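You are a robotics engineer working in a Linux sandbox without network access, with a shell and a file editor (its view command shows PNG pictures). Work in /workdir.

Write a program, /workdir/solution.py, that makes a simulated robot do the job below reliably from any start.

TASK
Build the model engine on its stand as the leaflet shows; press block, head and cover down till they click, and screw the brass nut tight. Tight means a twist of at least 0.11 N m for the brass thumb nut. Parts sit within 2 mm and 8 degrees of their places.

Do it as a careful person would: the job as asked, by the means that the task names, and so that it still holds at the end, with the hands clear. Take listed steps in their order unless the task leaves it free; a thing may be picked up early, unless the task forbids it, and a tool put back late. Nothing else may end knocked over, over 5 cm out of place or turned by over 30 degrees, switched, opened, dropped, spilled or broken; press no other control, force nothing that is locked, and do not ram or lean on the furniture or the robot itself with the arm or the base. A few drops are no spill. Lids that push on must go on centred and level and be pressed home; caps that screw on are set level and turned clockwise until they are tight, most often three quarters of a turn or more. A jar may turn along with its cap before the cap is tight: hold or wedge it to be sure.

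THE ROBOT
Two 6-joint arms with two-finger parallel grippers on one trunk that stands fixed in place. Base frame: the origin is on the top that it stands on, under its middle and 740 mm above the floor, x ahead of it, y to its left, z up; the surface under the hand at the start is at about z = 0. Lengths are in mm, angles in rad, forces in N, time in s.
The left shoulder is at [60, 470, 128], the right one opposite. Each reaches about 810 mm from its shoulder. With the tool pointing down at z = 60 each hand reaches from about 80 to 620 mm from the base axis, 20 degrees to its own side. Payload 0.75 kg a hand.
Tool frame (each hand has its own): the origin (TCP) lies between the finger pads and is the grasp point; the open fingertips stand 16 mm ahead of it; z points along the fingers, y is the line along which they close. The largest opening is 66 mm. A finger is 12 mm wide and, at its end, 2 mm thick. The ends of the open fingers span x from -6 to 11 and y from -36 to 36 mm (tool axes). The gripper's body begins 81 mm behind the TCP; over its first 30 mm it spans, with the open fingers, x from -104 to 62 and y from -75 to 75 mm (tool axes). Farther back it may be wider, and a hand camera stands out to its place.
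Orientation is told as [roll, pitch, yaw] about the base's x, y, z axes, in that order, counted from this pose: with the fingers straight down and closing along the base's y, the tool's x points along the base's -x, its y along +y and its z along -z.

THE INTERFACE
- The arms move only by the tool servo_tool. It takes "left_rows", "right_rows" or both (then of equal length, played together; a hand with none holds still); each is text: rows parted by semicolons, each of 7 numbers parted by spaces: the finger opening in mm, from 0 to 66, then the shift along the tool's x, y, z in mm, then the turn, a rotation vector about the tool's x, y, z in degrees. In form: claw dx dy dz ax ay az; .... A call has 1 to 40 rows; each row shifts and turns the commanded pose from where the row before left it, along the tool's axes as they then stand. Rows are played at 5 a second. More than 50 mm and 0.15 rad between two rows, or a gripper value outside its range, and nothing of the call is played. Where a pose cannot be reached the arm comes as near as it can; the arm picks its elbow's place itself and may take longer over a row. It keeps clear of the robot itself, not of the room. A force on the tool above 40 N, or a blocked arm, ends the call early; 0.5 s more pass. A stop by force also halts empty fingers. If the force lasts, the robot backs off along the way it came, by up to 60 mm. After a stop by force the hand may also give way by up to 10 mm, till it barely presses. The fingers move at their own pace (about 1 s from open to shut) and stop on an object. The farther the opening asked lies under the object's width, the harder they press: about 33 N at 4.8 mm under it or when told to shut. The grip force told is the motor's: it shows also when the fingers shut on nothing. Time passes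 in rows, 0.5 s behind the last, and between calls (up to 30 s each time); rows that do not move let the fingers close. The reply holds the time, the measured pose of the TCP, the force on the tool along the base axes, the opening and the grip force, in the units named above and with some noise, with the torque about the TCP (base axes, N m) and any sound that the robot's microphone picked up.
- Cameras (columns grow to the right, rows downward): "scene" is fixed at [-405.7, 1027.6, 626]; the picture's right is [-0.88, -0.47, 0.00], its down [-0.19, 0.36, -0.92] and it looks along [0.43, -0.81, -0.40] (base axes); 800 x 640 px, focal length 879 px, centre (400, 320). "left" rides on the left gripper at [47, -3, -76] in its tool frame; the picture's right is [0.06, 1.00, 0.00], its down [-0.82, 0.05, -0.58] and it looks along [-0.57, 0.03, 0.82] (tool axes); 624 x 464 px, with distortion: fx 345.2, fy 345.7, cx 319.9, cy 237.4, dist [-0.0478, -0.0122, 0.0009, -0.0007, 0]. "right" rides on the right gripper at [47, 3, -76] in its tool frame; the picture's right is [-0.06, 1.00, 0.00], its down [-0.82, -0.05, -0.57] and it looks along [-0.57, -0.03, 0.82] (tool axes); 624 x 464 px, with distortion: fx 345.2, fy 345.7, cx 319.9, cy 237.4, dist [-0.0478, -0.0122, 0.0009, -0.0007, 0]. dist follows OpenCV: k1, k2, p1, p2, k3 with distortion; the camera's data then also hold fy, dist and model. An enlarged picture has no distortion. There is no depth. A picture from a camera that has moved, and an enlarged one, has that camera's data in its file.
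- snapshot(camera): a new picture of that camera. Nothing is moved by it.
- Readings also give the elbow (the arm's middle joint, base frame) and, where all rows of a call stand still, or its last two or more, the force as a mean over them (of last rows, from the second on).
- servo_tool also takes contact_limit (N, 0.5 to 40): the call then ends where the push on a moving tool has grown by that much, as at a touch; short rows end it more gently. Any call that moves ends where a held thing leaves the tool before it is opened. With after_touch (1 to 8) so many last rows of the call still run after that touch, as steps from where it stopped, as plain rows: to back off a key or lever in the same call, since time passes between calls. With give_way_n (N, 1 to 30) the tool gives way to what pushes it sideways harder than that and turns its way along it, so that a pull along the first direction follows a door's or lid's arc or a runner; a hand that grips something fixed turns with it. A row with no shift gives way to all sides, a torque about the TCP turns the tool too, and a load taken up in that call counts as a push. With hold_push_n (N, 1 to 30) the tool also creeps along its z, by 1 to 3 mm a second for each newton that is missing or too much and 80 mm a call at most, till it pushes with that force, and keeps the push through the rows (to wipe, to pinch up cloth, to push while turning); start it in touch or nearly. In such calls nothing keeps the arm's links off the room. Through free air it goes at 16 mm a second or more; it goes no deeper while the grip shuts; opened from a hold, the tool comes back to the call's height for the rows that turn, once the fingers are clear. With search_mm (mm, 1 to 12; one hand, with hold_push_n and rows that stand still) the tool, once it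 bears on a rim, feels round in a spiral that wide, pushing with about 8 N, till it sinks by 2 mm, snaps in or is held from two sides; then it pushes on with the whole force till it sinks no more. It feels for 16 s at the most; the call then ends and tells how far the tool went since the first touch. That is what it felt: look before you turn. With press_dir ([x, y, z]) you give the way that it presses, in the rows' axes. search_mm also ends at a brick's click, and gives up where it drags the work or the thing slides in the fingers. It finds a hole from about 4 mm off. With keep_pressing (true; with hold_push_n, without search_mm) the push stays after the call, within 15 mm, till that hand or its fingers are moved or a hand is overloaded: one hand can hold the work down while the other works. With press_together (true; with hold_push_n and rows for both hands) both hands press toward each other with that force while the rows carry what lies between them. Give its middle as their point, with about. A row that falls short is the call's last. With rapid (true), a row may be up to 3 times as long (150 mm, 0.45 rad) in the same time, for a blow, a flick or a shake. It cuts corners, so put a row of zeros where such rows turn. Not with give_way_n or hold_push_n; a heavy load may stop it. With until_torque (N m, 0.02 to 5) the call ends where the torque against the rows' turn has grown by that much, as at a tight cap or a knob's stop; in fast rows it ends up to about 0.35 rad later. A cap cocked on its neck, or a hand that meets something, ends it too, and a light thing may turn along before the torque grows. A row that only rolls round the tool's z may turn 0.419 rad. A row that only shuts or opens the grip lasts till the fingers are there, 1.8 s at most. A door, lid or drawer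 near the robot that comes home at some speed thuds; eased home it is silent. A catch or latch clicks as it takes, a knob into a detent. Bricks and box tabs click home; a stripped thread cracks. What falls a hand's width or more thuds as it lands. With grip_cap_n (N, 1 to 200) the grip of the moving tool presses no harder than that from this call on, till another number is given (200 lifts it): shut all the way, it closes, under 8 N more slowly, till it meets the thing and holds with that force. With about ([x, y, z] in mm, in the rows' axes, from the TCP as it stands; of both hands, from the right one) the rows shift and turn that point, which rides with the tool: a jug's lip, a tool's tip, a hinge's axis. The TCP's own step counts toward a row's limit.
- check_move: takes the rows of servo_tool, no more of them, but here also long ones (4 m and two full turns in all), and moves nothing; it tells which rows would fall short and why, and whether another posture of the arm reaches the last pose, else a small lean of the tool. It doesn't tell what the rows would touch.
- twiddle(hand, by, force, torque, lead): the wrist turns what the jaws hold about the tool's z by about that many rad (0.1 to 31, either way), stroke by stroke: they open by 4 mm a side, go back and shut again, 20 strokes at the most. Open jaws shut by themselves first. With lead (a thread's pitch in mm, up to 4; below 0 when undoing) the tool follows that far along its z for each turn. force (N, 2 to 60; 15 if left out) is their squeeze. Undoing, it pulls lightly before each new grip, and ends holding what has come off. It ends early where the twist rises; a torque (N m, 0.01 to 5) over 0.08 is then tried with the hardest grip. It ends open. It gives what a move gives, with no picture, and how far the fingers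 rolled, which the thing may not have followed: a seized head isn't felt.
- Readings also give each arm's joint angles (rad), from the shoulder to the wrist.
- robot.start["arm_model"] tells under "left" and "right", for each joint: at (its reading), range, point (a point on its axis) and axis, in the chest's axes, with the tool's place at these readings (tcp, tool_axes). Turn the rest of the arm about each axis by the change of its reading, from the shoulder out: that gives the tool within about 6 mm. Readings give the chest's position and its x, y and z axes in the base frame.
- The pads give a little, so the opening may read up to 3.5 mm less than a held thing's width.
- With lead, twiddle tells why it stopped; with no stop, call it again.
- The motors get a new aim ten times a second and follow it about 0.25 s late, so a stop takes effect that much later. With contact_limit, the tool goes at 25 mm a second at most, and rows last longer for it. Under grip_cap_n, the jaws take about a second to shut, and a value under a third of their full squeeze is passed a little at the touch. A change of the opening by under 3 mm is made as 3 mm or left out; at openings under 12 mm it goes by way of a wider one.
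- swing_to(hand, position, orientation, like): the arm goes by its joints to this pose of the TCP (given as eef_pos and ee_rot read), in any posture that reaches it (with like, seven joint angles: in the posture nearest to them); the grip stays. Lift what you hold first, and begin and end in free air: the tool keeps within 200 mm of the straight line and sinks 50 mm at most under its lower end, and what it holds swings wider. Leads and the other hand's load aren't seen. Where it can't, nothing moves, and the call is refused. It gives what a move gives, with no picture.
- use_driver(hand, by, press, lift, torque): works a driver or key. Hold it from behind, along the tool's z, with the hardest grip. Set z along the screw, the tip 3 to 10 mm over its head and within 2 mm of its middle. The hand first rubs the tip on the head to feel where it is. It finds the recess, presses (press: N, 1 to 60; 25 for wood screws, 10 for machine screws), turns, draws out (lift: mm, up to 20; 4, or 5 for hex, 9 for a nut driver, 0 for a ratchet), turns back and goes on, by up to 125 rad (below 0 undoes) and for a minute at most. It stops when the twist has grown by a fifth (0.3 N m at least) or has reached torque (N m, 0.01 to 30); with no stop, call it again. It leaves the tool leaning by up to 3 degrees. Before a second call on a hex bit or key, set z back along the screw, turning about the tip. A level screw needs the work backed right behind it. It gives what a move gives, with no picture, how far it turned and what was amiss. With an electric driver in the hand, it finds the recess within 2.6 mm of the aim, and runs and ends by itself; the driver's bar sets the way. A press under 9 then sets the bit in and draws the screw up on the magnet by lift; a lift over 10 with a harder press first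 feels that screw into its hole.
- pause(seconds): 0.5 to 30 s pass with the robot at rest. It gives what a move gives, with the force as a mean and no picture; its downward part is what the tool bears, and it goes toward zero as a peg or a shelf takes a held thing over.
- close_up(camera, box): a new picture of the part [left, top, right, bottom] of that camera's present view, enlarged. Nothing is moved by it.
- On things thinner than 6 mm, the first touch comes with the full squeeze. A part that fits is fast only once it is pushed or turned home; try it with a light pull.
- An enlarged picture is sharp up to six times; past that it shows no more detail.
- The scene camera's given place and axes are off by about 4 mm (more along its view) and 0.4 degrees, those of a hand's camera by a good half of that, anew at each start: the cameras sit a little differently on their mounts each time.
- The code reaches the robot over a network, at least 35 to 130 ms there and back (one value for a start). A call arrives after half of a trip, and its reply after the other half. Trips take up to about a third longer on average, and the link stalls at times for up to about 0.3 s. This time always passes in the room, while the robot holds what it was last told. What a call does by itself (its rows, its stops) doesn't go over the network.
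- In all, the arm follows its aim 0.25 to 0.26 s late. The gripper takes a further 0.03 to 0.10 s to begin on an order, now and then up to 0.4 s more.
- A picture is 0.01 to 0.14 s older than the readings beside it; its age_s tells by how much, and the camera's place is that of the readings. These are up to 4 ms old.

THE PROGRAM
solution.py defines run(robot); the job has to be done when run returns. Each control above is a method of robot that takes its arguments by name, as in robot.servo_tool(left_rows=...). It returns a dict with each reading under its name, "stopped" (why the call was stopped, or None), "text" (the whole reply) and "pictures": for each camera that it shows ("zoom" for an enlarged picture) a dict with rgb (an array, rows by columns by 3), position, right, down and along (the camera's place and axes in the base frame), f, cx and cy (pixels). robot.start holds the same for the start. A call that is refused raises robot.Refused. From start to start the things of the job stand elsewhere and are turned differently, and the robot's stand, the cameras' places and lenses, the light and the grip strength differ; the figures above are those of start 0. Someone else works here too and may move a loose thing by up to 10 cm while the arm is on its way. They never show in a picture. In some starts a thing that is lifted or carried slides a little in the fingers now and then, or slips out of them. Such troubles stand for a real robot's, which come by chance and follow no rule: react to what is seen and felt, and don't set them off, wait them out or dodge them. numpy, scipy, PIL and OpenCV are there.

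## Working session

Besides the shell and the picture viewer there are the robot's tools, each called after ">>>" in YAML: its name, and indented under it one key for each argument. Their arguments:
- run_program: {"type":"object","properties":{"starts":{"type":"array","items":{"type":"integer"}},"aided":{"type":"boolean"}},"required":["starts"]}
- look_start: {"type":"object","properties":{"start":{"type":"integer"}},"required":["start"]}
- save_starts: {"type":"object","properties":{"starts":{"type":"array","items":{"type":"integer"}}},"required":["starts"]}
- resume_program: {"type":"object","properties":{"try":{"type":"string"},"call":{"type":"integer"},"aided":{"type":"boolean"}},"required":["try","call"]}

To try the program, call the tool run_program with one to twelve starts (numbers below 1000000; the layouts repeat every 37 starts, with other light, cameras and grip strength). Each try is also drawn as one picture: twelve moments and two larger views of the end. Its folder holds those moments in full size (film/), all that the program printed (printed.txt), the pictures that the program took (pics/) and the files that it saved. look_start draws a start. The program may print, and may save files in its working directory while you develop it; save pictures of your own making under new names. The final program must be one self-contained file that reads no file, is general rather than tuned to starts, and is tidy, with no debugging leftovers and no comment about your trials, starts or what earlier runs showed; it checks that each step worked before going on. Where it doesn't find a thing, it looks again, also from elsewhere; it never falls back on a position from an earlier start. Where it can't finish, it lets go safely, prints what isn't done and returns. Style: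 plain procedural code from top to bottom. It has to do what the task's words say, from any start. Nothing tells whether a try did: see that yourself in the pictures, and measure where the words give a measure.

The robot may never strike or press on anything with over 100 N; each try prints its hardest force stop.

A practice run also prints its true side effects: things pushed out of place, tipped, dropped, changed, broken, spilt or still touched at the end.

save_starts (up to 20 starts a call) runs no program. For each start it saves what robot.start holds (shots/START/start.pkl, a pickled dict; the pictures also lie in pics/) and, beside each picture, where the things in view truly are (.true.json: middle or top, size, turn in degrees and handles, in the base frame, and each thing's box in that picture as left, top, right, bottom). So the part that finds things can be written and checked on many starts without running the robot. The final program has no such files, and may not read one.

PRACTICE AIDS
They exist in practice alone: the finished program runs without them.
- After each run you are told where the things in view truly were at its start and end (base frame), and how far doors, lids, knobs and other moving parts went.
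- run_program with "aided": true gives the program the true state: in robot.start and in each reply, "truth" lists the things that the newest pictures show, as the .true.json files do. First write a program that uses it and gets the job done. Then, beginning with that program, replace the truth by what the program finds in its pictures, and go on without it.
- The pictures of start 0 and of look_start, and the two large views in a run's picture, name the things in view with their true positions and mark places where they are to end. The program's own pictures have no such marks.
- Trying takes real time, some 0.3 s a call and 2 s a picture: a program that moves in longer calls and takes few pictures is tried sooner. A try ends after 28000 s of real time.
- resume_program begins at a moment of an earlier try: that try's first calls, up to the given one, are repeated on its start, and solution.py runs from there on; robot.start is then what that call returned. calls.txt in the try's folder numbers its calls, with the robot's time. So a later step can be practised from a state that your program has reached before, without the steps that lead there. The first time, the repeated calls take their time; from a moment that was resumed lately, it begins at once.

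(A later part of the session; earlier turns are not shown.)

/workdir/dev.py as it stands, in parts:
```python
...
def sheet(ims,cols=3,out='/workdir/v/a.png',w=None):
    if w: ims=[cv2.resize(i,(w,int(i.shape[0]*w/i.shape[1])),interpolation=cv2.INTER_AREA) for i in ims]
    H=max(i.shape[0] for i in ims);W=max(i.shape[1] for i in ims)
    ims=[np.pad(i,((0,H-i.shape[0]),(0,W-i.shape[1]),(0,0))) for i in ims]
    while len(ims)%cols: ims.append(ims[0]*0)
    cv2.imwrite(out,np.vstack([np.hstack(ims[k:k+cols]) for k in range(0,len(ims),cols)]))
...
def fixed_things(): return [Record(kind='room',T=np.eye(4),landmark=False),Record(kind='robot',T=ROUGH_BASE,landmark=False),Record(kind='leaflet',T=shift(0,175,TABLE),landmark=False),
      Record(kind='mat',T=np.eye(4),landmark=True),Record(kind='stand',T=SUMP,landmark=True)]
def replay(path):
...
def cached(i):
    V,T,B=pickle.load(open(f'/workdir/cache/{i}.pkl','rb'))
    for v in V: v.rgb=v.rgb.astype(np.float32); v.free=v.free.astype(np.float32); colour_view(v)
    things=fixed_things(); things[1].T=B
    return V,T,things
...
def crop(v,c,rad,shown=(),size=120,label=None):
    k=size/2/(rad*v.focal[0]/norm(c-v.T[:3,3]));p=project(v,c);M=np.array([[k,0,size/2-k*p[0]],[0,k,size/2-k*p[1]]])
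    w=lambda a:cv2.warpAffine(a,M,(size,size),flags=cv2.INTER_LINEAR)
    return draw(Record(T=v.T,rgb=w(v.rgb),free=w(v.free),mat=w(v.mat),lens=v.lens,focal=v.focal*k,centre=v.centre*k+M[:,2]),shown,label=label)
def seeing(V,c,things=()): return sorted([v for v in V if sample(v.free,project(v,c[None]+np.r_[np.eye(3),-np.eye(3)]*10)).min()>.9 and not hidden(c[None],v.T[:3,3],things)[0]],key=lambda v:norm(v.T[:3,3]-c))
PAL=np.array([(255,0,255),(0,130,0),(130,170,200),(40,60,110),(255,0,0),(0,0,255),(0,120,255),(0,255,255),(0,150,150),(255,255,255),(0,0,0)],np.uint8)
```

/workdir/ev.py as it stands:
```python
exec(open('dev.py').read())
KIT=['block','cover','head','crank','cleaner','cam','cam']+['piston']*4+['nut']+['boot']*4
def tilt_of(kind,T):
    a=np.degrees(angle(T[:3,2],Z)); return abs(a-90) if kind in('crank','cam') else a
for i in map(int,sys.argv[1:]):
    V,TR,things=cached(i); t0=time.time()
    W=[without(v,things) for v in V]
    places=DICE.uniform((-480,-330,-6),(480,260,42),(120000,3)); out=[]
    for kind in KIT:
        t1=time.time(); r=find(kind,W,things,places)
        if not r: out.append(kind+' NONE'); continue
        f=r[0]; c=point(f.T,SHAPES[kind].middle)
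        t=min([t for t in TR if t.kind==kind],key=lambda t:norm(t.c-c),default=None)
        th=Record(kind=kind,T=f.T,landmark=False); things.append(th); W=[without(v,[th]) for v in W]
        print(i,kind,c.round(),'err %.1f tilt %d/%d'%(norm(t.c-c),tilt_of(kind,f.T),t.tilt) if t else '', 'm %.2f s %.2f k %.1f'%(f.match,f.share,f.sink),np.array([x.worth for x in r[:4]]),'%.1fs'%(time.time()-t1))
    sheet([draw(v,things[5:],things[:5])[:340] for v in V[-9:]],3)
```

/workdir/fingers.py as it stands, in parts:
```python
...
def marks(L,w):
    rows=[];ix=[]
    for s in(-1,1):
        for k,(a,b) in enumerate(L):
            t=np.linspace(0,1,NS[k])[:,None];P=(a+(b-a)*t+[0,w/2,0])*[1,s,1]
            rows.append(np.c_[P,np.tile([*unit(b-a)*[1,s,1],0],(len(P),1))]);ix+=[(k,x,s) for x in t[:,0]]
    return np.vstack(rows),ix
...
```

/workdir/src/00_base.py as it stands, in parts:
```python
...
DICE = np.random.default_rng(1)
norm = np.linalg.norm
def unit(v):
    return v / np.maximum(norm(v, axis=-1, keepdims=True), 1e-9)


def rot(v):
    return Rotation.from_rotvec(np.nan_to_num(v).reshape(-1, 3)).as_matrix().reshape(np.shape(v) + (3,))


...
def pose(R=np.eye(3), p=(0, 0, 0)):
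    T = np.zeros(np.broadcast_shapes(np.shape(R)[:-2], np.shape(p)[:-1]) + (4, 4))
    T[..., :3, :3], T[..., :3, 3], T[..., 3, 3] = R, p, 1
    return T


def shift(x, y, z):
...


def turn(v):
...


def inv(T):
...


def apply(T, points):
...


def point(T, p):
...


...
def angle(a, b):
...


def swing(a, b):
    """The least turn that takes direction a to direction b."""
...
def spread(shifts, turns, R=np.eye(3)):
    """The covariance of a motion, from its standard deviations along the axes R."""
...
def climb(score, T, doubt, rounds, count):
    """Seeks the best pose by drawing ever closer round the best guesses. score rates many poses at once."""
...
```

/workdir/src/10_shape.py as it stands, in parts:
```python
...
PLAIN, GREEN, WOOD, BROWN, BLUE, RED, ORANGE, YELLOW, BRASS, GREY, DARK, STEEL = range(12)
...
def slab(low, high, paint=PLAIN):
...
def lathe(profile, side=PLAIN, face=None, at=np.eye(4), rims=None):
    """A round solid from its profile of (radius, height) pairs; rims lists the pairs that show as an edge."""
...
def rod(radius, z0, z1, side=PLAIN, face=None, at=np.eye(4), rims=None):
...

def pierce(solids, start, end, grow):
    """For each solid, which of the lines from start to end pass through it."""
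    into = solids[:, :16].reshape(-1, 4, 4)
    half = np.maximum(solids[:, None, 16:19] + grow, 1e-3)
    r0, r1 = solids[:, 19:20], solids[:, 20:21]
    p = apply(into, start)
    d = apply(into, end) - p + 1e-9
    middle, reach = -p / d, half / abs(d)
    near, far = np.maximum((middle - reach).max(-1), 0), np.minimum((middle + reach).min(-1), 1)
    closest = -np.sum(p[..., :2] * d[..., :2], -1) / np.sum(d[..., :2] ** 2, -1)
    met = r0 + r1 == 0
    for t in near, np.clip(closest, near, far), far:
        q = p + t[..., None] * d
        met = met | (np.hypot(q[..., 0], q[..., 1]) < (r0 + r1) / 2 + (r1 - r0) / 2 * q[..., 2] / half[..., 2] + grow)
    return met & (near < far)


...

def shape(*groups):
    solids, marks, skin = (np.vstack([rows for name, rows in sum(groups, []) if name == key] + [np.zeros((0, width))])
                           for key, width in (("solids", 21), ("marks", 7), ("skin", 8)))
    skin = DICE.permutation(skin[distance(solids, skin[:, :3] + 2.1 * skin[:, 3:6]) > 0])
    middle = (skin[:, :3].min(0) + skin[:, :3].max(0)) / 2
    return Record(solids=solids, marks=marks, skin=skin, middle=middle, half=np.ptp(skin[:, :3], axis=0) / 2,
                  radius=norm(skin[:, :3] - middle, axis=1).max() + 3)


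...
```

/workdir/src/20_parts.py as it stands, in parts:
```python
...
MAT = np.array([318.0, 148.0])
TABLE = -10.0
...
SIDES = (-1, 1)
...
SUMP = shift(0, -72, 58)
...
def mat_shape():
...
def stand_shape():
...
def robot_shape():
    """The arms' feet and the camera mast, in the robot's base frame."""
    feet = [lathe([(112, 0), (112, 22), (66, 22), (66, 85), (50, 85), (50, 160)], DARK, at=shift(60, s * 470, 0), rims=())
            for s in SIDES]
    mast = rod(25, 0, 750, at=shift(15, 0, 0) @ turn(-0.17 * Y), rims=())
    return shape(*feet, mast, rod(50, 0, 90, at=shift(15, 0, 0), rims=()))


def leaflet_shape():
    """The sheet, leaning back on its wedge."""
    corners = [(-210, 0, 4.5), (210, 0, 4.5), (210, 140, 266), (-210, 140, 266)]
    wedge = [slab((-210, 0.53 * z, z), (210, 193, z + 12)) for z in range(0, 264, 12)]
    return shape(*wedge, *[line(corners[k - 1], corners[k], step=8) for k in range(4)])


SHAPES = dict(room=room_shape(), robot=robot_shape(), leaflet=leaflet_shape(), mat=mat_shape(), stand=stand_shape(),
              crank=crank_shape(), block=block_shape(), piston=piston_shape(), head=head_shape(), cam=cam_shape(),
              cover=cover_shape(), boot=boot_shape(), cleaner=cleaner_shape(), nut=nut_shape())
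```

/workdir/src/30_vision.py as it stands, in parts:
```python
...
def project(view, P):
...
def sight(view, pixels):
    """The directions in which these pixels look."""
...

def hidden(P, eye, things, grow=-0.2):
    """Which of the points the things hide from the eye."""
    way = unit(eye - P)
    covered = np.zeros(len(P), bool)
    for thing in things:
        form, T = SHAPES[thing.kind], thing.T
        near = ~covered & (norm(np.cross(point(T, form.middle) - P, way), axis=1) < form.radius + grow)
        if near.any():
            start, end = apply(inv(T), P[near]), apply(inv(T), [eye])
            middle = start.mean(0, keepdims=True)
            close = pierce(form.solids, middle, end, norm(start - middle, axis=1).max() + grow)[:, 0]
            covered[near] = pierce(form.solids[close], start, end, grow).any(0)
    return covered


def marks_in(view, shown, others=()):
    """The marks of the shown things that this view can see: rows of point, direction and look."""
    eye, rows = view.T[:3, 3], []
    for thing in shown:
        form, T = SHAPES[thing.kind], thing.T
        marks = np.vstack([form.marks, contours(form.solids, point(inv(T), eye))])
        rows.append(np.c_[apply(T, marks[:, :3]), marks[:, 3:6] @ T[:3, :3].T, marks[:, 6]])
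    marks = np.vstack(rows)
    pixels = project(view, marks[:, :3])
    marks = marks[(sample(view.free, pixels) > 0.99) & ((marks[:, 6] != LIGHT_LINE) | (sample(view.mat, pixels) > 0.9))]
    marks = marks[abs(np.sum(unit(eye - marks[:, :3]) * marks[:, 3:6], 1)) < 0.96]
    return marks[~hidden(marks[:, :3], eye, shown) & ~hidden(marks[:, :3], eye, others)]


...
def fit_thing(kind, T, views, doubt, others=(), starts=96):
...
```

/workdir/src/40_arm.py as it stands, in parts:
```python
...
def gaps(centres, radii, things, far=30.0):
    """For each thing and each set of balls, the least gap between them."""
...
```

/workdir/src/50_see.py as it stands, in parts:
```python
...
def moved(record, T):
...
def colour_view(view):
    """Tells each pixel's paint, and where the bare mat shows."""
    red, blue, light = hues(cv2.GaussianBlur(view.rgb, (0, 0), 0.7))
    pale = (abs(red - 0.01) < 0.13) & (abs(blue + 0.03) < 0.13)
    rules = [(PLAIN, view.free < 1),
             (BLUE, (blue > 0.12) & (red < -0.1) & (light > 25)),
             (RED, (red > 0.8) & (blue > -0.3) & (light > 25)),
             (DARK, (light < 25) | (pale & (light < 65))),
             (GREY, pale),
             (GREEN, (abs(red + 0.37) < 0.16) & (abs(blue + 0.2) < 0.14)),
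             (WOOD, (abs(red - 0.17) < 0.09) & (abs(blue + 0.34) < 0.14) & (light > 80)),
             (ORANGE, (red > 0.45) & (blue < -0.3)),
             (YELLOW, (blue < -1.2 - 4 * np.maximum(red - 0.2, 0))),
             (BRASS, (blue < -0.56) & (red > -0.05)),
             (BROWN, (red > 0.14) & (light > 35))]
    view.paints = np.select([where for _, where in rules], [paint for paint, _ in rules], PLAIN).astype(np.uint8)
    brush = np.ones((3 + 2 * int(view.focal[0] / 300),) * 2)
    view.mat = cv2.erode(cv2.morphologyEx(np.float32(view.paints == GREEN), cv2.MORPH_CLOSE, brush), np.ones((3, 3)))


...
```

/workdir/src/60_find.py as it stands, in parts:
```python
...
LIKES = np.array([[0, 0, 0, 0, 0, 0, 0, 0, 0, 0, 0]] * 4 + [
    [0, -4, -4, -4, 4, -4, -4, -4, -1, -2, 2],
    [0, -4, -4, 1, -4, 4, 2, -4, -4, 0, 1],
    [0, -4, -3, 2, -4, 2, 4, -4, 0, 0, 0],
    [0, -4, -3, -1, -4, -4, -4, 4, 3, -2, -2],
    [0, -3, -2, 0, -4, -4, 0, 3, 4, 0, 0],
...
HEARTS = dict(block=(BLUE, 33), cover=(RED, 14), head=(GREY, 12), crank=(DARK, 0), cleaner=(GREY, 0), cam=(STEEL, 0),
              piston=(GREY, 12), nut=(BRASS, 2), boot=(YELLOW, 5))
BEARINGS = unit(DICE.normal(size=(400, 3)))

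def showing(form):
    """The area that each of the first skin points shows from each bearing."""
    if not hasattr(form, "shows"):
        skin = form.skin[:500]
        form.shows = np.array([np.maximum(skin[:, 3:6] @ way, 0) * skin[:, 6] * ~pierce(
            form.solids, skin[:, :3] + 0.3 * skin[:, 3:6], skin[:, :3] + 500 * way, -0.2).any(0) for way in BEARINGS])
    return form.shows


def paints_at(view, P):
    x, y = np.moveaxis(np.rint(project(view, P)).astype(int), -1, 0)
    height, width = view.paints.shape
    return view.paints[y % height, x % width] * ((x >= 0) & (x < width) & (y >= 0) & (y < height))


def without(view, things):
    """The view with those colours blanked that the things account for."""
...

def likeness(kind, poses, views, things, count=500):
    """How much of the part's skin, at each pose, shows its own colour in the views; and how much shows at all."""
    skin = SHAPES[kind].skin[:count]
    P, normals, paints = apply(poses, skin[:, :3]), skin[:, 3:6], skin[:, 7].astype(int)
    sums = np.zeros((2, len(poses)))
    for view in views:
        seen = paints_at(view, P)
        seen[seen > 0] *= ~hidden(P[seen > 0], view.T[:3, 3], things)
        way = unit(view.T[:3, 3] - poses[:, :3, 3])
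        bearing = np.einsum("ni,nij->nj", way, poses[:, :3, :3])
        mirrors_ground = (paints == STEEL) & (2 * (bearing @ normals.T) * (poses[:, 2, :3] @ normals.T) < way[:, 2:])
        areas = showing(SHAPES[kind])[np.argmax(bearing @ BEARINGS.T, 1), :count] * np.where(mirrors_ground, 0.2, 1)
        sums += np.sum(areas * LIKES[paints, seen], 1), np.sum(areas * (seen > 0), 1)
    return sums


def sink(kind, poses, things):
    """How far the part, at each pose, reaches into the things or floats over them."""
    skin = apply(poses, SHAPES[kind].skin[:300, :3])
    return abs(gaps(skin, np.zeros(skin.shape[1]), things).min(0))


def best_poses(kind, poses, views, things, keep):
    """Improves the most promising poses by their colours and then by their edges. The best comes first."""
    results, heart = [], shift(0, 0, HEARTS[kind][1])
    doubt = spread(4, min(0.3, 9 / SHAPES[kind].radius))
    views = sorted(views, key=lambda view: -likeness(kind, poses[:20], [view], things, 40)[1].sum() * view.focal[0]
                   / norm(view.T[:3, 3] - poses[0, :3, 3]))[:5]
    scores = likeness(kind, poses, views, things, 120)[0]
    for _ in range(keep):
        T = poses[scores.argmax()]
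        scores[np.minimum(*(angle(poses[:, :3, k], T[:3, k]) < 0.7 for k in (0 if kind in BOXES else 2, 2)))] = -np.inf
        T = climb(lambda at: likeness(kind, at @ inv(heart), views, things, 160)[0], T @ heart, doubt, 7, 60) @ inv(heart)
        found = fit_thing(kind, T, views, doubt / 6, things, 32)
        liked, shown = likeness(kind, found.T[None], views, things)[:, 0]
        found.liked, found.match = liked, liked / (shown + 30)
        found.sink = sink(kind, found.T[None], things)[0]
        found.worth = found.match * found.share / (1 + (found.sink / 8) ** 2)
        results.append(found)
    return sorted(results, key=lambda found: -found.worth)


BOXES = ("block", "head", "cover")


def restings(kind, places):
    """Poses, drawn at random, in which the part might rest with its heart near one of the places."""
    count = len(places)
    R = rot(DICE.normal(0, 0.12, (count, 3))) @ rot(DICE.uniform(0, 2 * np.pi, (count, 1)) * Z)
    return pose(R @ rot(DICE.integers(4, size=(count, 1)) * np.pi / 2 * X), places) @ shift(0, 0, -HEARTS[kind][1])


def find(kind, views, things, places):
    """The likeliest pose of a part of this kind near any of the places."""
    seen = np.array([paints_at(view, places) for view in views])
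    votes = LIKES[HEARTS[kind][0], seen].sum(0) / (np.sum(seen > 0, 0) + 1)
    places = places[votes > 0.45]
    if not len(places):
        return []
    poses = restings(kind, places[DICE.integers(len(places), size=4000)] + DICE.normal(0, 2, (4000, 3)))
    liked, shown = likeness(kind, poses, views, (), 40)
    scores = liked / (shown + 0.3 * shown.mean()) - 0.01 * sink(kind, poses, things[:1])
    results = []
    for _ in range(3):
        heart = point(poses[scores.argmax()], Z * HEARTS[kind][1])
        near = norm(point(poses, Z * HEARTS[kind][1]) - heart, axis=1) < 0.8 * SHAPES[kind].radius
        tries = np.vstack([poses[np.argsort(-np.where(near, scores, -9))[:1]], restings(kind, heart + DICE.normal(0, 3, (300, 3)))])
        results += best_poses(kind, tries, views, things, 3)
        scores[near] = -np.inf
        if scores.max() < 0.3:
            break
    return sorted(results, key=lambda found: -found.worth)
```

View /workdir/v/a.png

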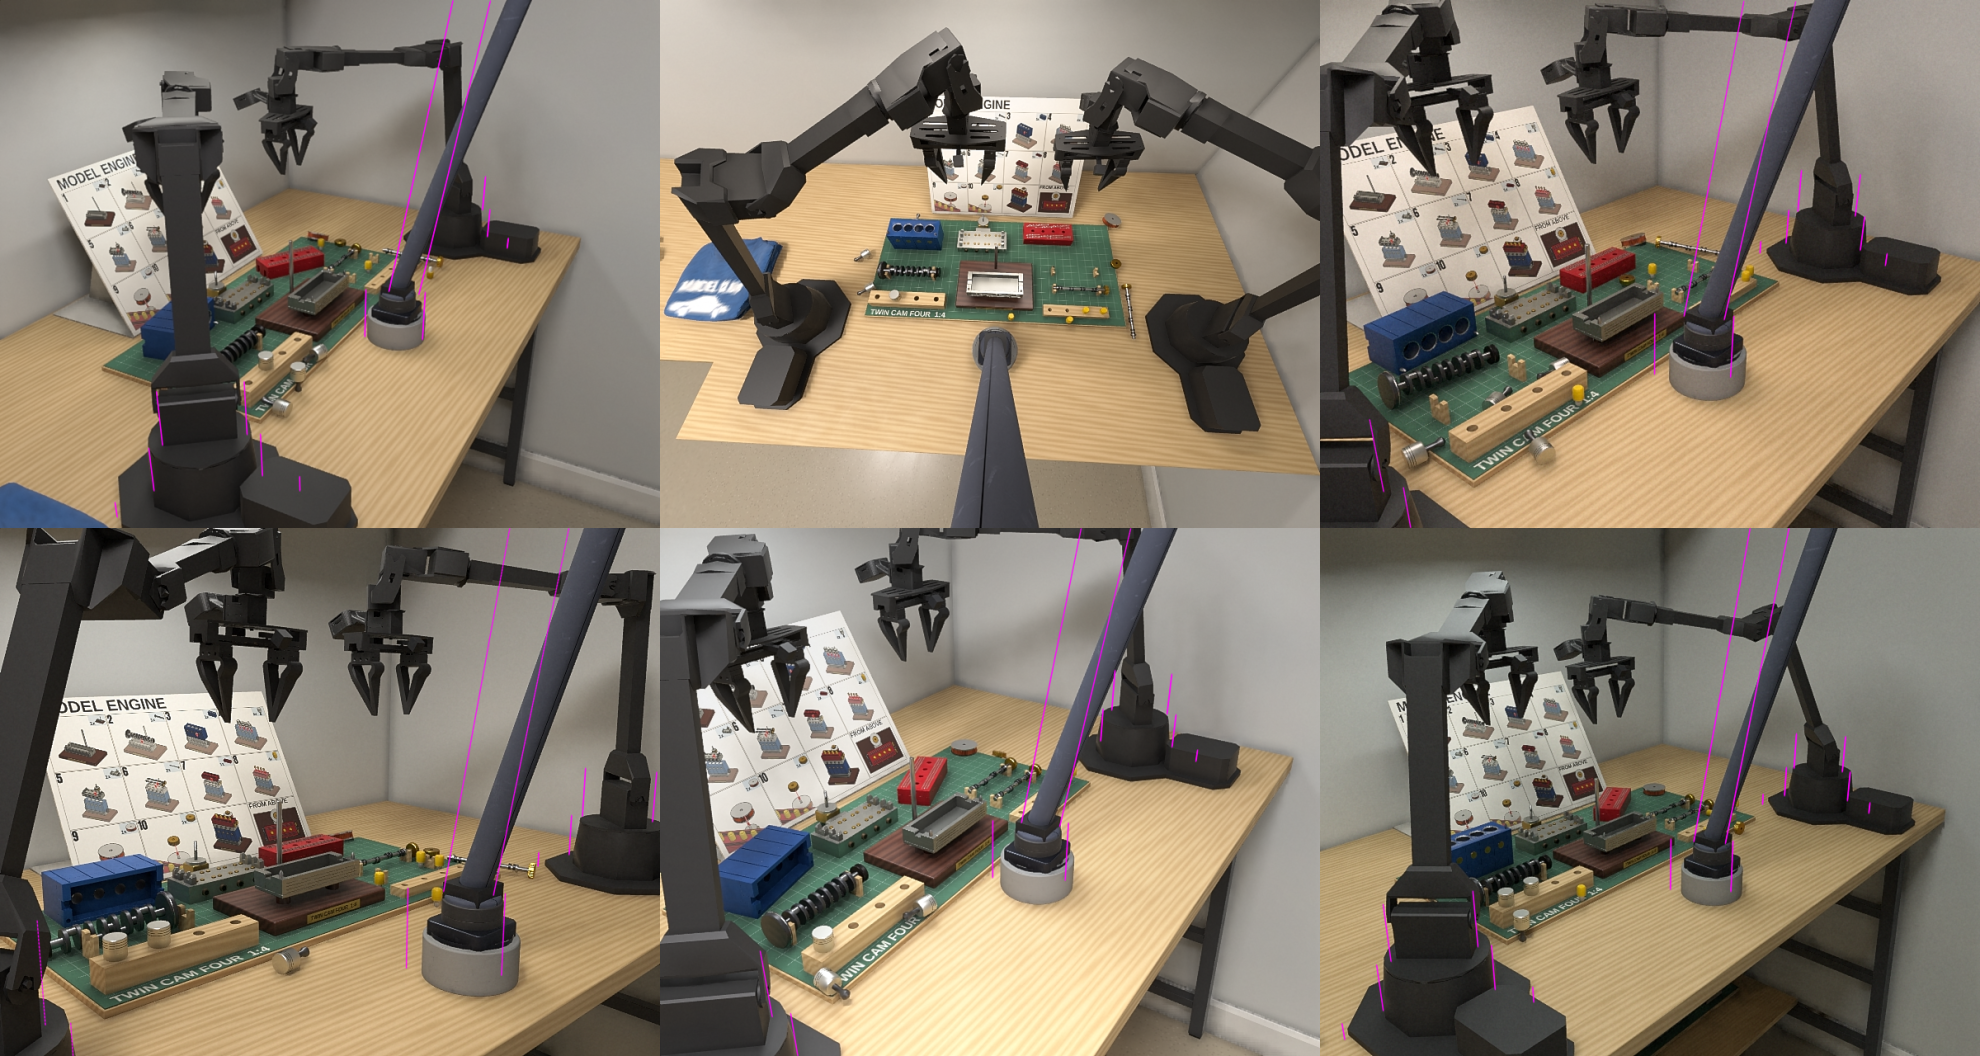

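```bash
cd /workdir && python - <<'E'
s=open('src/20_parts.py').read()
a=s.index("    mast = rod(25"); b=s.index("def leaflet_shape")
s=s[:a]+'''    heels = [slab((-140, s * 415, 0), (0, s * 525, 60)) for s in SIDES]
    return shape(*feet, *heels, lathe([(52, 0), (52, 70), (38, 70), (38, 120)], rims=()),
                 rod(25, 0, 700, at=shift(0, 0, 100) @ turn(-0.3 * Y), rims=()))


'''+s[b:]
open('src/20_parts.py','w').write(s)
s=open('src/60_find.py').read()
a=s.index("def showing"); b=s.index("def paints_at")
s=s[:a]+'''def showing(form):
    """For each bearing: the area that each skin point shows, and that of its halo point just outside the outline."""
    if not hasattr(form, "shows"):
        P, normals, areas = form.skin[:500, :3], form.skin[:500, 3:6], form.skin[:500, 6]
        form.halo = P + normals * (3 + form.radius / 12)
        form.shows = np.array([np.maximum(normals @ way, 0) * areas * ~pierce(
            form.solids, P + 0.3 * normals, P + 500 * way, -0.2).any(0) for way in BEARINGS])
        form.halo_shows = np.array([~pierce(form.solids, form.halo - 500 * way, form.halo + 500 * way, 2).any(0)
                                    for way in BEARINGS])
    return form


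'''+s[b:]
a=s.index("def likeness"); b=s.index("def sink")
s=s[:a]+'''def likeness(kind, poses, views, things, count=500):
    """How well each pose accounts for the colours in the views, 1 at best; and how much of the part shows at all."""
    form = showing(SHAPES[kind])
    P, halo = apply(poses, form.skin[:count, :3]), apply(poses, form.halo[:count])
    normals, paints = form.skin[:count, 3:6], form.skin[:count, 7].astype(int)
    liked, shown = np.zeros((2, len(poses)))
    for view in views:
        way = unit(view.T[:3, 3] - poses[:, :3, 3])
        bearing = np.einsum("ni,nij->nj", way, poses[:, :3, :3])
        nearest = np.argmax(bearing @ BEARINGS.T, 1)
        mirrors_ground = (paints == STEEL) & (2 * (bearing @ normals.T) * (poses[:, 2, :3] @ normals.T) < way[:, 2:])
        areas, beside = form.shows[nearest, :count] * np.where(mirrors_ground, 0.2, 1), form.halo_shows[nearest, :count]
        seen, around = np.zeros((2, *areas.shape), int)
        seen[areas > 0], around[beside] = paints_at(view, P[areas > 0]), paints_at(view, halo[beside])
        areas[seen > 0] *= ~hidden(P[seen > 0], view.T[:3, 3], things)
        spill = np.sum(LIKES[HEARTS[kind][0], around] > 0.4, 1) / (beside.sum(1) + 1)
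        liked += np.sum(areas * LIKES[paints, seen], 1) - 0.7 * spill * np.sum(areas * (seen > 0), 1)
        shown += np.sum(areas * (seen > 0), 1)
    return liked / (shown + 1.5 * form.shows[:, :count].sum(1).mean()), shown


'''+s[b:]
a=s.index("def best_poses")
s=s[:a]+'''BOXES = ("block", "head", "cover")


def restings(kind, places):
    """Poses, drawn at random, in which the part might rest with its heart near one of the places."""
    count = len(places)
    R = rot(DICE.normal(0, 0.1, (count, 3))) @ rot(DICE.uniform(0, 2 * np.pi, (count, 1)) * Z)
    rolls = DICE.choice([1] if kind in ("crank", "cam") else [0, 0, 1, 2, 3], (count, 1))
    return pose(R @ rot(rolls * np.pi / 2 * X), places) @ shift(0, 0, -HEARTS[kind][1])


def lookalikes(kind, T):
    """The pose, and those that might be taken for it."""
    heart = shift(0, 0, HEARTS[kind][1])
    if kind in BOXES:
        turns = [turn(Z * np.pi * j) @ turn(X * np.pi * k / 2) for j in (0, 1) for k in range(0, 4, 2 - (kind == "block"))]
    else:
        turns = [np.eye(4), turn(X * np.pi)]
    poses = T @ heart @ np.array(turns) @ inv(heart)
    if kind in ("piston", "boot"):
        axes = np.array([Z, -Z, *[rot(Z * k * np.pi / 4) @ X for k in range(8)]])
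        poses = np.vstack([poses[:1], pose(swing(Z, axes), point(T, heart[:3, 3])) @ inv(heart)])
    return poses


def refine(kind, poses, views, things):
    """Improves the poses by their colours and the better ones by their edges. The best comes first."""
    heart, radius = shift(0, 0, HEARTS[kind][1]), SHAPES[kind].radius
    doubt = spread(1.5 + radius / 30, min(0.3, 6 / radius))
    views = sorted(views, key=lambda view: -likeness(kind, poses, [view], things, 60)[1].sum() * view.focal[0]
                   / norm(view.T[:3, 3] - poses[0, :3, 3]))[:5]
    poses = np.array([climb(lambda at: likeness(kind, at @ inv(heart), views, things, 200)[0], T @ heart, doubt, 4, 42)
                      for T in poses]) @ inv(heart)
    matches = likeness(kind, poses, views, things)[0]
    results = [fit_thing(kind, T, views, doubt / 2, things, 32) for T in poses[matches >= matches.max() - 0.12]]
    for found in results:
        found.match = likeness(kind, found.T[None], views, things)[0][0]
        found.sink = sink(kind, found.T[None], things)[0]
        found.worth = found.match * found.share / (1 + (found.sink / 8) ** 2)
    return sorted(results, key=lambda found: -found.worth)


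def find(kind, views, things, places):
    """The likeliest poses of a part of this kind near any of the places."""
    seen = np.array([paints_at(view, places) for view in views])
    places = places[LIKES[HEARTS[kind][0], seen].sum(0) > 0.4 * (np.sum(seen > 0, 0) + 1)]
    if not len(places):
        return []
    heart, radius = Z * HEARTS[kind][1], SHAPES[kind].radius
    poses = restings(kind, places[DICE.integers(len(places), size=5000)])
    poses = poses[np.argsort(-likeness(kind, poses, views, (), 40)[0])[:300]]
    scores = likeness(kind, poses, views, things, 200)[0]
    seeds = []
    while len(seeds) < 6 and scores.max() > 0.05:
        T = poses[scores.argmax()]
        scores[norm(point(poses, heart) - point(T, heart), axis=1) < 0.5 * radius] = 0
        seeds.append(climb(lambda at: likeness(kind, at, views, things, 120)[0], T, spread(radius / 7, 0.2), 7, 60))
    if not seeds:
        return []
    scores = likeness(kind, np.array(seeds), views, things)[0]
    found = [refine(kind, T[None], views, things)[0] for T in np.array(seeds)[scores >= scores.max() - 0.15]]
    return refine(kind, lookalikes(kind, max(found, key=lambda one: one.worth).T), views, things)


'''
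open('src/60_find.py','w').write(s)
s=open('ev.py').read()
s=s.replace("    W=[without(v,things)","    things[2].T=fit_thing('leaflet',things[2].T,V,spread([20,6,.3],[.002,.002,.025]),starts=300).T\n    W=[without(v,things)")
s=s.replace("; out=[]","; out=[]; places=places[gaps(places[:,None],np.zeros(1),things).min(0)>2]").replace("out.append(kind+' NONE')","print(kind,'NONE')")
open('ev.py','w').write(s)
E
python -m cProfile -o v/prof ev.py 0; python -c "
import pstats;pstats.Stats('v/prof').sort_stats('tottime').print_stats(12)" | tail -18 | cut -c1-150
```

```text
0 block [-196.   85.   27.] err 0.7 tilt 89/90 m 0.69 s 0.58 k 0.7 [0.4  0.33 0.29 0.27] 8.3s
0 cover [149.  77.  14.] err 0.4 tilt 179/0 m 0.51 s 0.84 k 0.2 [0.42 0.35 0.35 0.32] 6.7s
0 head [-40.  91.  28.] err 1.4 tilt 0/0 m 0.65 s 0.73 k 1.6 [0.46 0.04] 7.5s
0 crank [-218.  -35.   24.] err 0.2 tilt 0/0 m 0.45 s 0.61 k 0.3 [0.27] 5.6s
0 cleaner [-282. -156.   -1.] err 660.1 tilt 124/23 m 0.12 s 0.34 k 13.6 [0.01 0.  ] 2.9s
0 cam [ 318. -124.    6.] err 0.7 tilt 0/0 m 0.54 s 0.54 k 0.2 [0.29] 6.8s
0 cam [213. -11.  15.] err 1.4 tilt 0/0 m 0.53 s 0.48 k 2.1 [0.24] 4.0s
0 piston [-151. -143.   11.] err 0.7 tilt 87/90 m 0.42 s 0.43 k 0.0 [0.18 0.18 0.18 0.03] 7.5s
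0 piston [-223. -156.   14.] err 1.0 tilt 1/0 m 0.33 s 0.49 k 0.8 [0.16 0.09 0.08 0.07] 5.8s
0 piston [329. 107. -11.] err 542.2 tilt 79/90 m 0.39 s 0.10 k 11.1 [0.01 0.01 0.01 0.01] 6.4s
0 piston [-212. -135.  -10.] err 32.7 tilt 88/0 m 0.28 s 0.51 k 11.4 [0.05 0.04 0.04 0.03] 6.2s
0 nut [308.  42.   7.] err 0.5 tilt 3/0 m 0.64 s 0.64 k 0.2 [0.42 0.26] 6.1s
0 boot [266.  68.  13.] err 0.5 tilt 0/0 m 0.65 s 0.60 k 0.0 [0.39 0.39 0.39 0.39] 6.9s
0 boot [204. -74.  13.] err 0.6 tilt 1/0 m 0.62 s 0.60 k 0.3 [0.37 0.36 0.36 0.36] 6.5s
0 boot [ 130. -147.   13.] err 0.1 tilt 1/0 m 0.62 s 0.60 k 0.1 [0.37 0.35 0.35 0.35] 5.1s
0 boot [ 262. -187.    4.] err 1.2 tilt 178/180 m 0.33 s 0.62 k 0.9 [0.2  0.2  0.19 0.19] 3.9s
   Ordered by: internal time
   List reduced from 2676 to 12 due to restriction <12>

   ncalls  tottime  percall  cumtime  percall filename:lineno(function)
  1205277   29.257    0.000   29.257    0.000 {method 'reduce' of 'numpy.ufunc' objects}
   107102   21.851    0.000   46.961    0.000 /workdir/src/10_shape.py:75(pierce)
     2104    6.637    0.003   82.085    0.039 /workdir/src/60_find.py:53(likeness)
    15223    5.452    0.000   69.067    0.005 /workdir/src/30_vision.py:39(hidden)
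   323723    4.268    0.000    4.874    0.000 /workdir/src/00_base.py:56(apply)
    31998    3.716    0.000    4.669    0.000 /workdir/src/30_vision.py:13(project)
    22288    1.903    0.000    6.444    0.000 /workdir/src/60_find.py:34(paints_at)
   567028    0.780    0.000    0.780    0.000 {method 'astype' of 'numpy.ndarray' objects}
```

```bash
cd /workdir && python - <<'E'
s=open('src/10_shape.py').read()
a=s.index("def pierce"); b=s.index("def shape")
s=s[:a]+'''def within(solids, points):
    """The points in each solid's own frame, as an array of solids by 3 by points."""
    into = solids[:, :16].reshape(-1, 4, 4)
    return into[:, :3, :3] @ np.transpose(points) + into[:, :3, 3:]


def pierce(solids, start, end, grow):
    """For each solid and each line from start to end, the share of the line that lies before it: 1 for a miss."""
    half = np.maximum(solids[:, 16:19, None] + grow, 1e-3)
    r0, r1 = solids[:, 19:20], solids[:, 20:21]
    p = within(solids, start)
    d = within(solids, end) - p + 1e-9
    middle, reach = -p / d, half / abs(d)
    near, far = np.maximum((middle - reach).max(1), 0), np.minimum((middle + reach).min(1), 1)
    met = r0 + r1 == 0
    if not met.all():
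        closest = -np.sum(p[:, :2] * d[:, :2], 1) / np.sum(d[:, :2] ** 2, 1)
        for t in near, np.clip(closest, near, far), far:
            x, y, z = np.moveaxis(p + t[:, None] * d, 1, 0)
            met = met | (x * x + y * y < ((r0 + r1) / 2 + (r1 - r0) / 2 * z / half[:, 2] + grow) ** 2)
    return np.where(met & (near < far), near, 1)


def distance(solids, points):
    """How far each point is outside the solids."""
    p = within(solids, points)
    beyond = abs(p) - solids[:, 16:19, None]
    turned = solids[:, 19] > 0
    beyond[turned, 0] = norm(p[turned, :2], axis=1) - solids[turned, 16:17]
    beyond[turned, 1] = -np.inf
    return (norm(np.maximum(beyond, 0), axis=1) + np.minimum(beyond.max(1), 0)).min(0)


'''+s[b:]
open('src/10_shape.py','w').write(s)
s=open('src/30_vision.py').read()
a=s.index("def hidden"); b=s.index("def marks_in")
s=s[:a]+'''def open_share(P, eye, things, grow=-0.2):
    """The share of the way from the eye to each point that the things leave open."""
    way, share = unit(eye - P), np.ones(len(P))
    for thing in things:
        form, back = SHAPES[thing.kind], inv(thing.T)
        ahead = point(thing.T, form.middle) - eye
        near = ahead @ ahead - (way @ ahead) ** 2 < (form.radius + grow) ** 2
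        if near.any():
            entries = pierce(form.solids, apply(back, [eye]), apply(back, P[near]), grow)
            share[near] = np.minimum(share[near], entries.min(0))
    return share


def hidden(P, eye, things):
    return open_share(P, eye, things) < 1


'''+s[b:]
s=s.replace("return marks[~hidden(marks[:, :3], eye, shown) & ~hidden(marks[:, :3], eye, others)]","return marks[~hidden(marks[:, :3], eye, [*shown, *others])]")
open('src/30_vision.py','w').write(s)
s=open('src/20_parts.py').read()
s=s.replace("mat=mat_shape(), stand=stand_shape(),\n","mat=mat_shape(), stand=stand_shape(),\n              lettering=shape(slab((-304, -143, -2), (-104, -124, -1))),\n")
open('src/20_parts.py','w').write(s)
s=open('src/50_see.py').read()
s=s.replace("    brush = np.ones((3 + 2","    view.depth = np.full(view.free.shape, 1500, np.float32)\n    brush = np.ones((3 + 2")
open('src/50_see.py','w').write(s)
s=open('src/60_find.py').read()
a=s.index("def showing"); b=s.index("def sink")
s=s[:a]+'''def showing(form):
    """For each bearing: the area that each skin point shows, and whether its halo point lies beside the outline."""
    if not hasattr(form, "shows"):
        P, normals, areas = form.skin[:500, :3], form.skin[:500, 3:6], form.skin[:500, 6]
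        form.halo = P + normals * (3 + form.radius / 12)
        form.shows = np.maximum(BEARINGS @ normals.T, 0) * areas * [
            pierce(form.solids, P + 0.3 * normals, P + 500 * way, -0.2).min(0) == 1 for way in BEARINGS]
        form.beside = np.array([pierce(form.solids, form.halo - 500 * way, form.halo + 500 * way, 2).min(0) == 1
                                for way in BEARINGS])
    return form


def paints_at(view, P):
    """The colours seen at these points; PLAIN where they are out of sight."""
    x, y = np.moveaxis(np.rint(project(view, P)).astype(int), -1, 0)
    height, width = view.paints.shape
    index = (y * width + x) * ((x >= 0) & (x < width) & (y >= 0) & (y < height))
    return view.paints.ravel()[index] * (index > 0) * ((P - view.T[:3, 3]) @ view.T[:3, 2] < view.depth.ravel()[index])


def without(view, things):
    """The view with the things' depth noted, and with those colours blanked that they account for."""
    height, width = view.paints.shape
    eye, rays = view.T[:3, 3], 1500 * sight(view, np.mgrid[1:width:3, 1:height:3].T)
    view = moved(view, view.T)
    for thing in things:
        if thing.kind != "room":
            share = open_share(eye + rays, eye, [thing], 0 if thing.kind == "mat" else 2)
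            depth = np.where(share < 1, share * (rays @ view.T[:3, 2]), 1500).reshape(-1, (width + 1) // 3)
            depth = cv2.resize(np.float32(depth), (width, height), interpolation=cv2.INTER_NEAREST)
            view.depth = np.minimum(view.depth, depth + 2)
            if thing.kind != "mat":
                view.paints = view.paints * ((depth == 1500) | (view.paints < BROWN))
    return view


def likeness(kind, poses, views, count=500):
    """How well each pose accounts for the colours in the views, 1 at best; and how much of the part shows at all."""
    form = showing(SHAPES[kind])
    P, halo = apply(poses, form.skin[:count, :3]), apply(poses, form.halo[:count])
    normals, paints = form.skin[:count, 3:6], form.skin[:count, 7].astype(int)
    liked, shown = np.zeros((2, len(poses)))
    for view in views:
        way = unit(view.T[:3, 3] - poses[:, :3, 3])
        bearing = np.einsum("ni,nij->nj", way, poses[:, :3, :3])
        nearest = np.argmax(bearing @ BEARINGS.T, 1)
        mirrors_ground = (paints == STEEL) & (2 * (bearing @ normals.T) * (poses[:, 2, :3] @ normals.T) < way[:, 2:])
        areas, beside = form.shows[nearest, :count] * np.where(mirrors_ground, 0.2, 1), form.beside[nearest, :count]
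        seen, around = np.zeros((2, *areas.shape), int)
        seen[areas > 0], around[beside] = paints_at(view, P[areas > 0]), paints_at(view, halo[beside])
        spill = np.sum(LIKES[HEARTS[kind][0], around] > 0.4, 1) / (beside.sum(1) + 1)
        liked += np.sum(areas * LIKES[paints, seen], 1) - 0.7 * spill * np.sum(areas * (seen > 0), 1)
        shown += np.sum(areas * (seen > 0), 1)
    buried = P[..., 2] + 2 < np.where((abs(P[..., 0]) < MAT[0]) & (abs(P[..., 1]) < MAT[1]), 0, TABLE)
    return liked / (shown + form.shows[:, :count].sum(1).mean()) - buried.mean(1), shown


'''+s[b:]
s=s.replace("[view], things, 60","[view], 60").replace("views, things, 200","views, 200").replace("views, things, 120","views, 120").replace("views, (), 40","views, 40").replace("poses, views, things)[0]\n    results","poses, views)[0]\n    results").replace("found.T[None], views, things)[0][0]","found.T[None], views)[0][0]").replace("np.array(seeds), views, things)","np.array(seeds), views)")
open('src/60_find.py','w').write(s)
s=open('dev.py').read().replace("T=SUMP,landmark=True)]","T=SUMP,landmark=True),Record(kind='lettering',T=np.eye(4),landmark=False)]"); open('dev.py','w').write(s)
E
cat > ev.py <<'E'
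exec(open('dev.py').read())
KIT=['block','cover','head','crank','cleaner','cam','cam']+['piston']*4+['nut']+['boot']*4
def tilt_of(kind,T):
    a=np.degrees(angle(T[:3,2],Z)); return abs(a-90) if kind in('crank','cam') else min(a,180-a) if kind=='cleaner' else a
ims=[]
for i in map(int,sys.argv[2:]):
    V,TR,things=cached(i); t0=time.time()
    things[2].T=fit_thing('leaflet',things[2].T,V,spread([20,6,.3],[.002,.002,.025]),starts=300).T
    W=[without(v,things) for v in V]
    places=DICE.uniform((-480,-330,-6),(480,260,42),(120000,3)); places=places[gaps(places[:,None],np.zeros(1),things).min(0)>2]; ws=[]
    for kind in KIT:
        r=find(kind,W,things,places)
        if not r: print(i,kind,'NONE'); continue
        f=r[0]; c=point(f.T,SHAPES[kind].middle)
        t=min([t for t in TR if t.kind==kind],key=lambda t:norm(t.c-c),default=Record(c=c*0,tilt=0))
        th=Record(kind=kind,T=f.T,landmark=False)
        if kind=='cleaner': t.tilt=min(t.tilt,180-t.tilt)
        if norm(t.c-c)<25: t.hit=1
        if norm(t.c-c)>2.5 or (abs(tilt_of(kind,f.T)-t.tilt)>12 and kind not in('cam','crank')):
            print(i,kind,c.round(),'err %.1f tilt %d/%d'%(norm(t.c-c),tilt_of(kind,f.T),t.tilt), 'm %.2f s %.2f k %.1f'%(f.match,f.share,f.sink),np.array([x.worth for x in r[:3]]))
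            for v in seeing(V,c,things[:3])[:2]: ims.append(crop(v,c,SHAPES[kind].radius*1.3+8,[th],160,f'{i} {kind}'))
        else: ws.append(f.worth)
        things.append(th); W=[without(v,[th]) for v in W]
    for t in TR:
        if t.kind!='leaflet' and not hasattr(t,'hit'):
            print(i,'missed',t.kind,t.c,t.tilt,len(seeing(V,t.c,things[:3])))
            for v in seeing(V,t.c,things[:3])[:2]: ims+=[crop(v,t.c,50,[],160,f'{i} miss {t.kind}'),crop(Record(**{**vars(v),'rgb':PAL[v.paints][...,::-1].astype('f')}),t.c,50,[],160)]
    print(i,'ok',len(ws),'least worth %.2f'%min(ws),'%.0fs'%(time.time()-t0))
sheet(ims,12,out=f'v/{sys.argv[1]}.png')
E
export OMP_NUM_THREADS=1 OPENBLAS_NUM_THREADS=1; python ev.py a 0 5 6 > v/a.txt & python ev.py b 7 9 10 > v/b.txt; wait; cat v/a.txt v/b.txt; python -c "
import cv2,numpy as np;cv2.imwrite('v/a.png',np.vstack([cv2.imread('v/a.png'),cv2.imread('v/b.png')]))"
```

```text
0 cover [149.  77.  14.] err 0.4 tilt 179/0 m 0.53 s 0.84 k 0.2 [0.44 0.38 0.37]
0 piston [-236. -111.   27.] err 3.9 tilt 10/0 m 0.37 s 0.51 k 11.6 [0.06 0.05]
0 piston [-57. -70.  47.] err 123.8 tilt 131/90 m 0.21 s 0.36 k 8.9 [0.03 0.03 0.03]
0 missed piston [-151. -143.   12.] 90 10
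0 ok 13 least worth 0.21 22s
5 block [-218.   70.   29.] err 9.1 tilt 179/0 m 0.67 s 0.53 k 2.0 [0.33 0.33 0.31]
5 cover [152.  94.  14.] err 0.5 tilt 179/0 m 0.63 s 0.86 k 0.0 [0.54 0.49 0.42]
5 piston [465. 211.  59.] err 772.0 tilt 165/0 m 0.21 s 0.24 k 30.0 [0. 0. 0.]
5 piston [451. 241.  51.] err 772.1 tilt 101/0 m 0.22 s 0.18 k 1.6 [0.04 0.03 0.03]
5 piston [471. 199.  72.] err 773.2 tilt 137/0 m 0.24 s 0.09 k 1.7 [0.02 0.02 0.02]
5 missed piston [-285. -108.   26.] 0 10
5 missed piston [-237. -108.   26.] 0 12
5 missed piston [-298. -158.   13.] 0 9
5 ok 11 least worth 0.26 22s
6 cover [110.  92.  14.] err 0.4 tilt 179/0 m 0.60 s 0.88 k 0.1 [0.53 0.46 0.44]
6 cam [204. 174.   0.] err 186.4 tilt 1/0 m 0.36 s 0.35 k 5.9 [0.08]
6 cam [180. 179.   2.] err 194.9 tilt 2/0 m 0.39 s 0.36 k 5.7 [0.09 0.05]
6 piston [186. 226.  55.] err 454.9 tilt 45/90 m 0.48 s 0.35 k 0.0 [0.17 0.11 0.1 ]
6 piston [188. 237.  69.] err 461.0 tilt 121/90 m 0.47 s 0.20 k 5.4 [0.06 0.06 0.06]
6 piston [212. 217.  68.] err 480.7 tilt 115/90 m 0.49 s 0.33 k 2.6 [0.15 0.1  0.09]
6 missed piston [-285. -108.   26.] 0 7
6 missed piston [-260.  146.   12.] 90 8
6 missed piston [-194. -155.   11.] 90 9
6 missed cam [214. -62.  15.] 0 10
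6 missed cam [214. -12.  15.] 0 12
6 ok 10 least worth 0.09 24s
7 cover [140. 100.  14.] err 0.3 tilt 179/0 m 0.56 s 0.78 k 0.2 [0.44 0.42 0.41]
7 ok 15 least worth 0.09 22s
9 cover [140. 100.  14.] err 0.4 tilt 179/0 m 0.60 s 0.92 k 0.4 [0.55 0.51 0.45]
9 piston [-214. -162.   13.] err 2.7 tilt 7/0 m 0.58 s 0.65 k 0.6 [0.37 0.35 0.02]
9 piston [-284. -107.   51.] err 24.6 tilt 168/0 m 0.28 s 0.34 k 0.8 [0.09 0.07 0.07]
9 ok 13 least worth 0.10 20s
10 cover [140. 100.  14.] err 0.5 tilt 179/0 m 0.53 s 0.81 k 0.2 [0.43 0.4  0.37]
10 cam [221. -14.  14.] err 8.2 tilt 0/0 m 0.05 s 0.35 k 2.0 [0.02]
10 ok 14 least worth 0.06 21s
```

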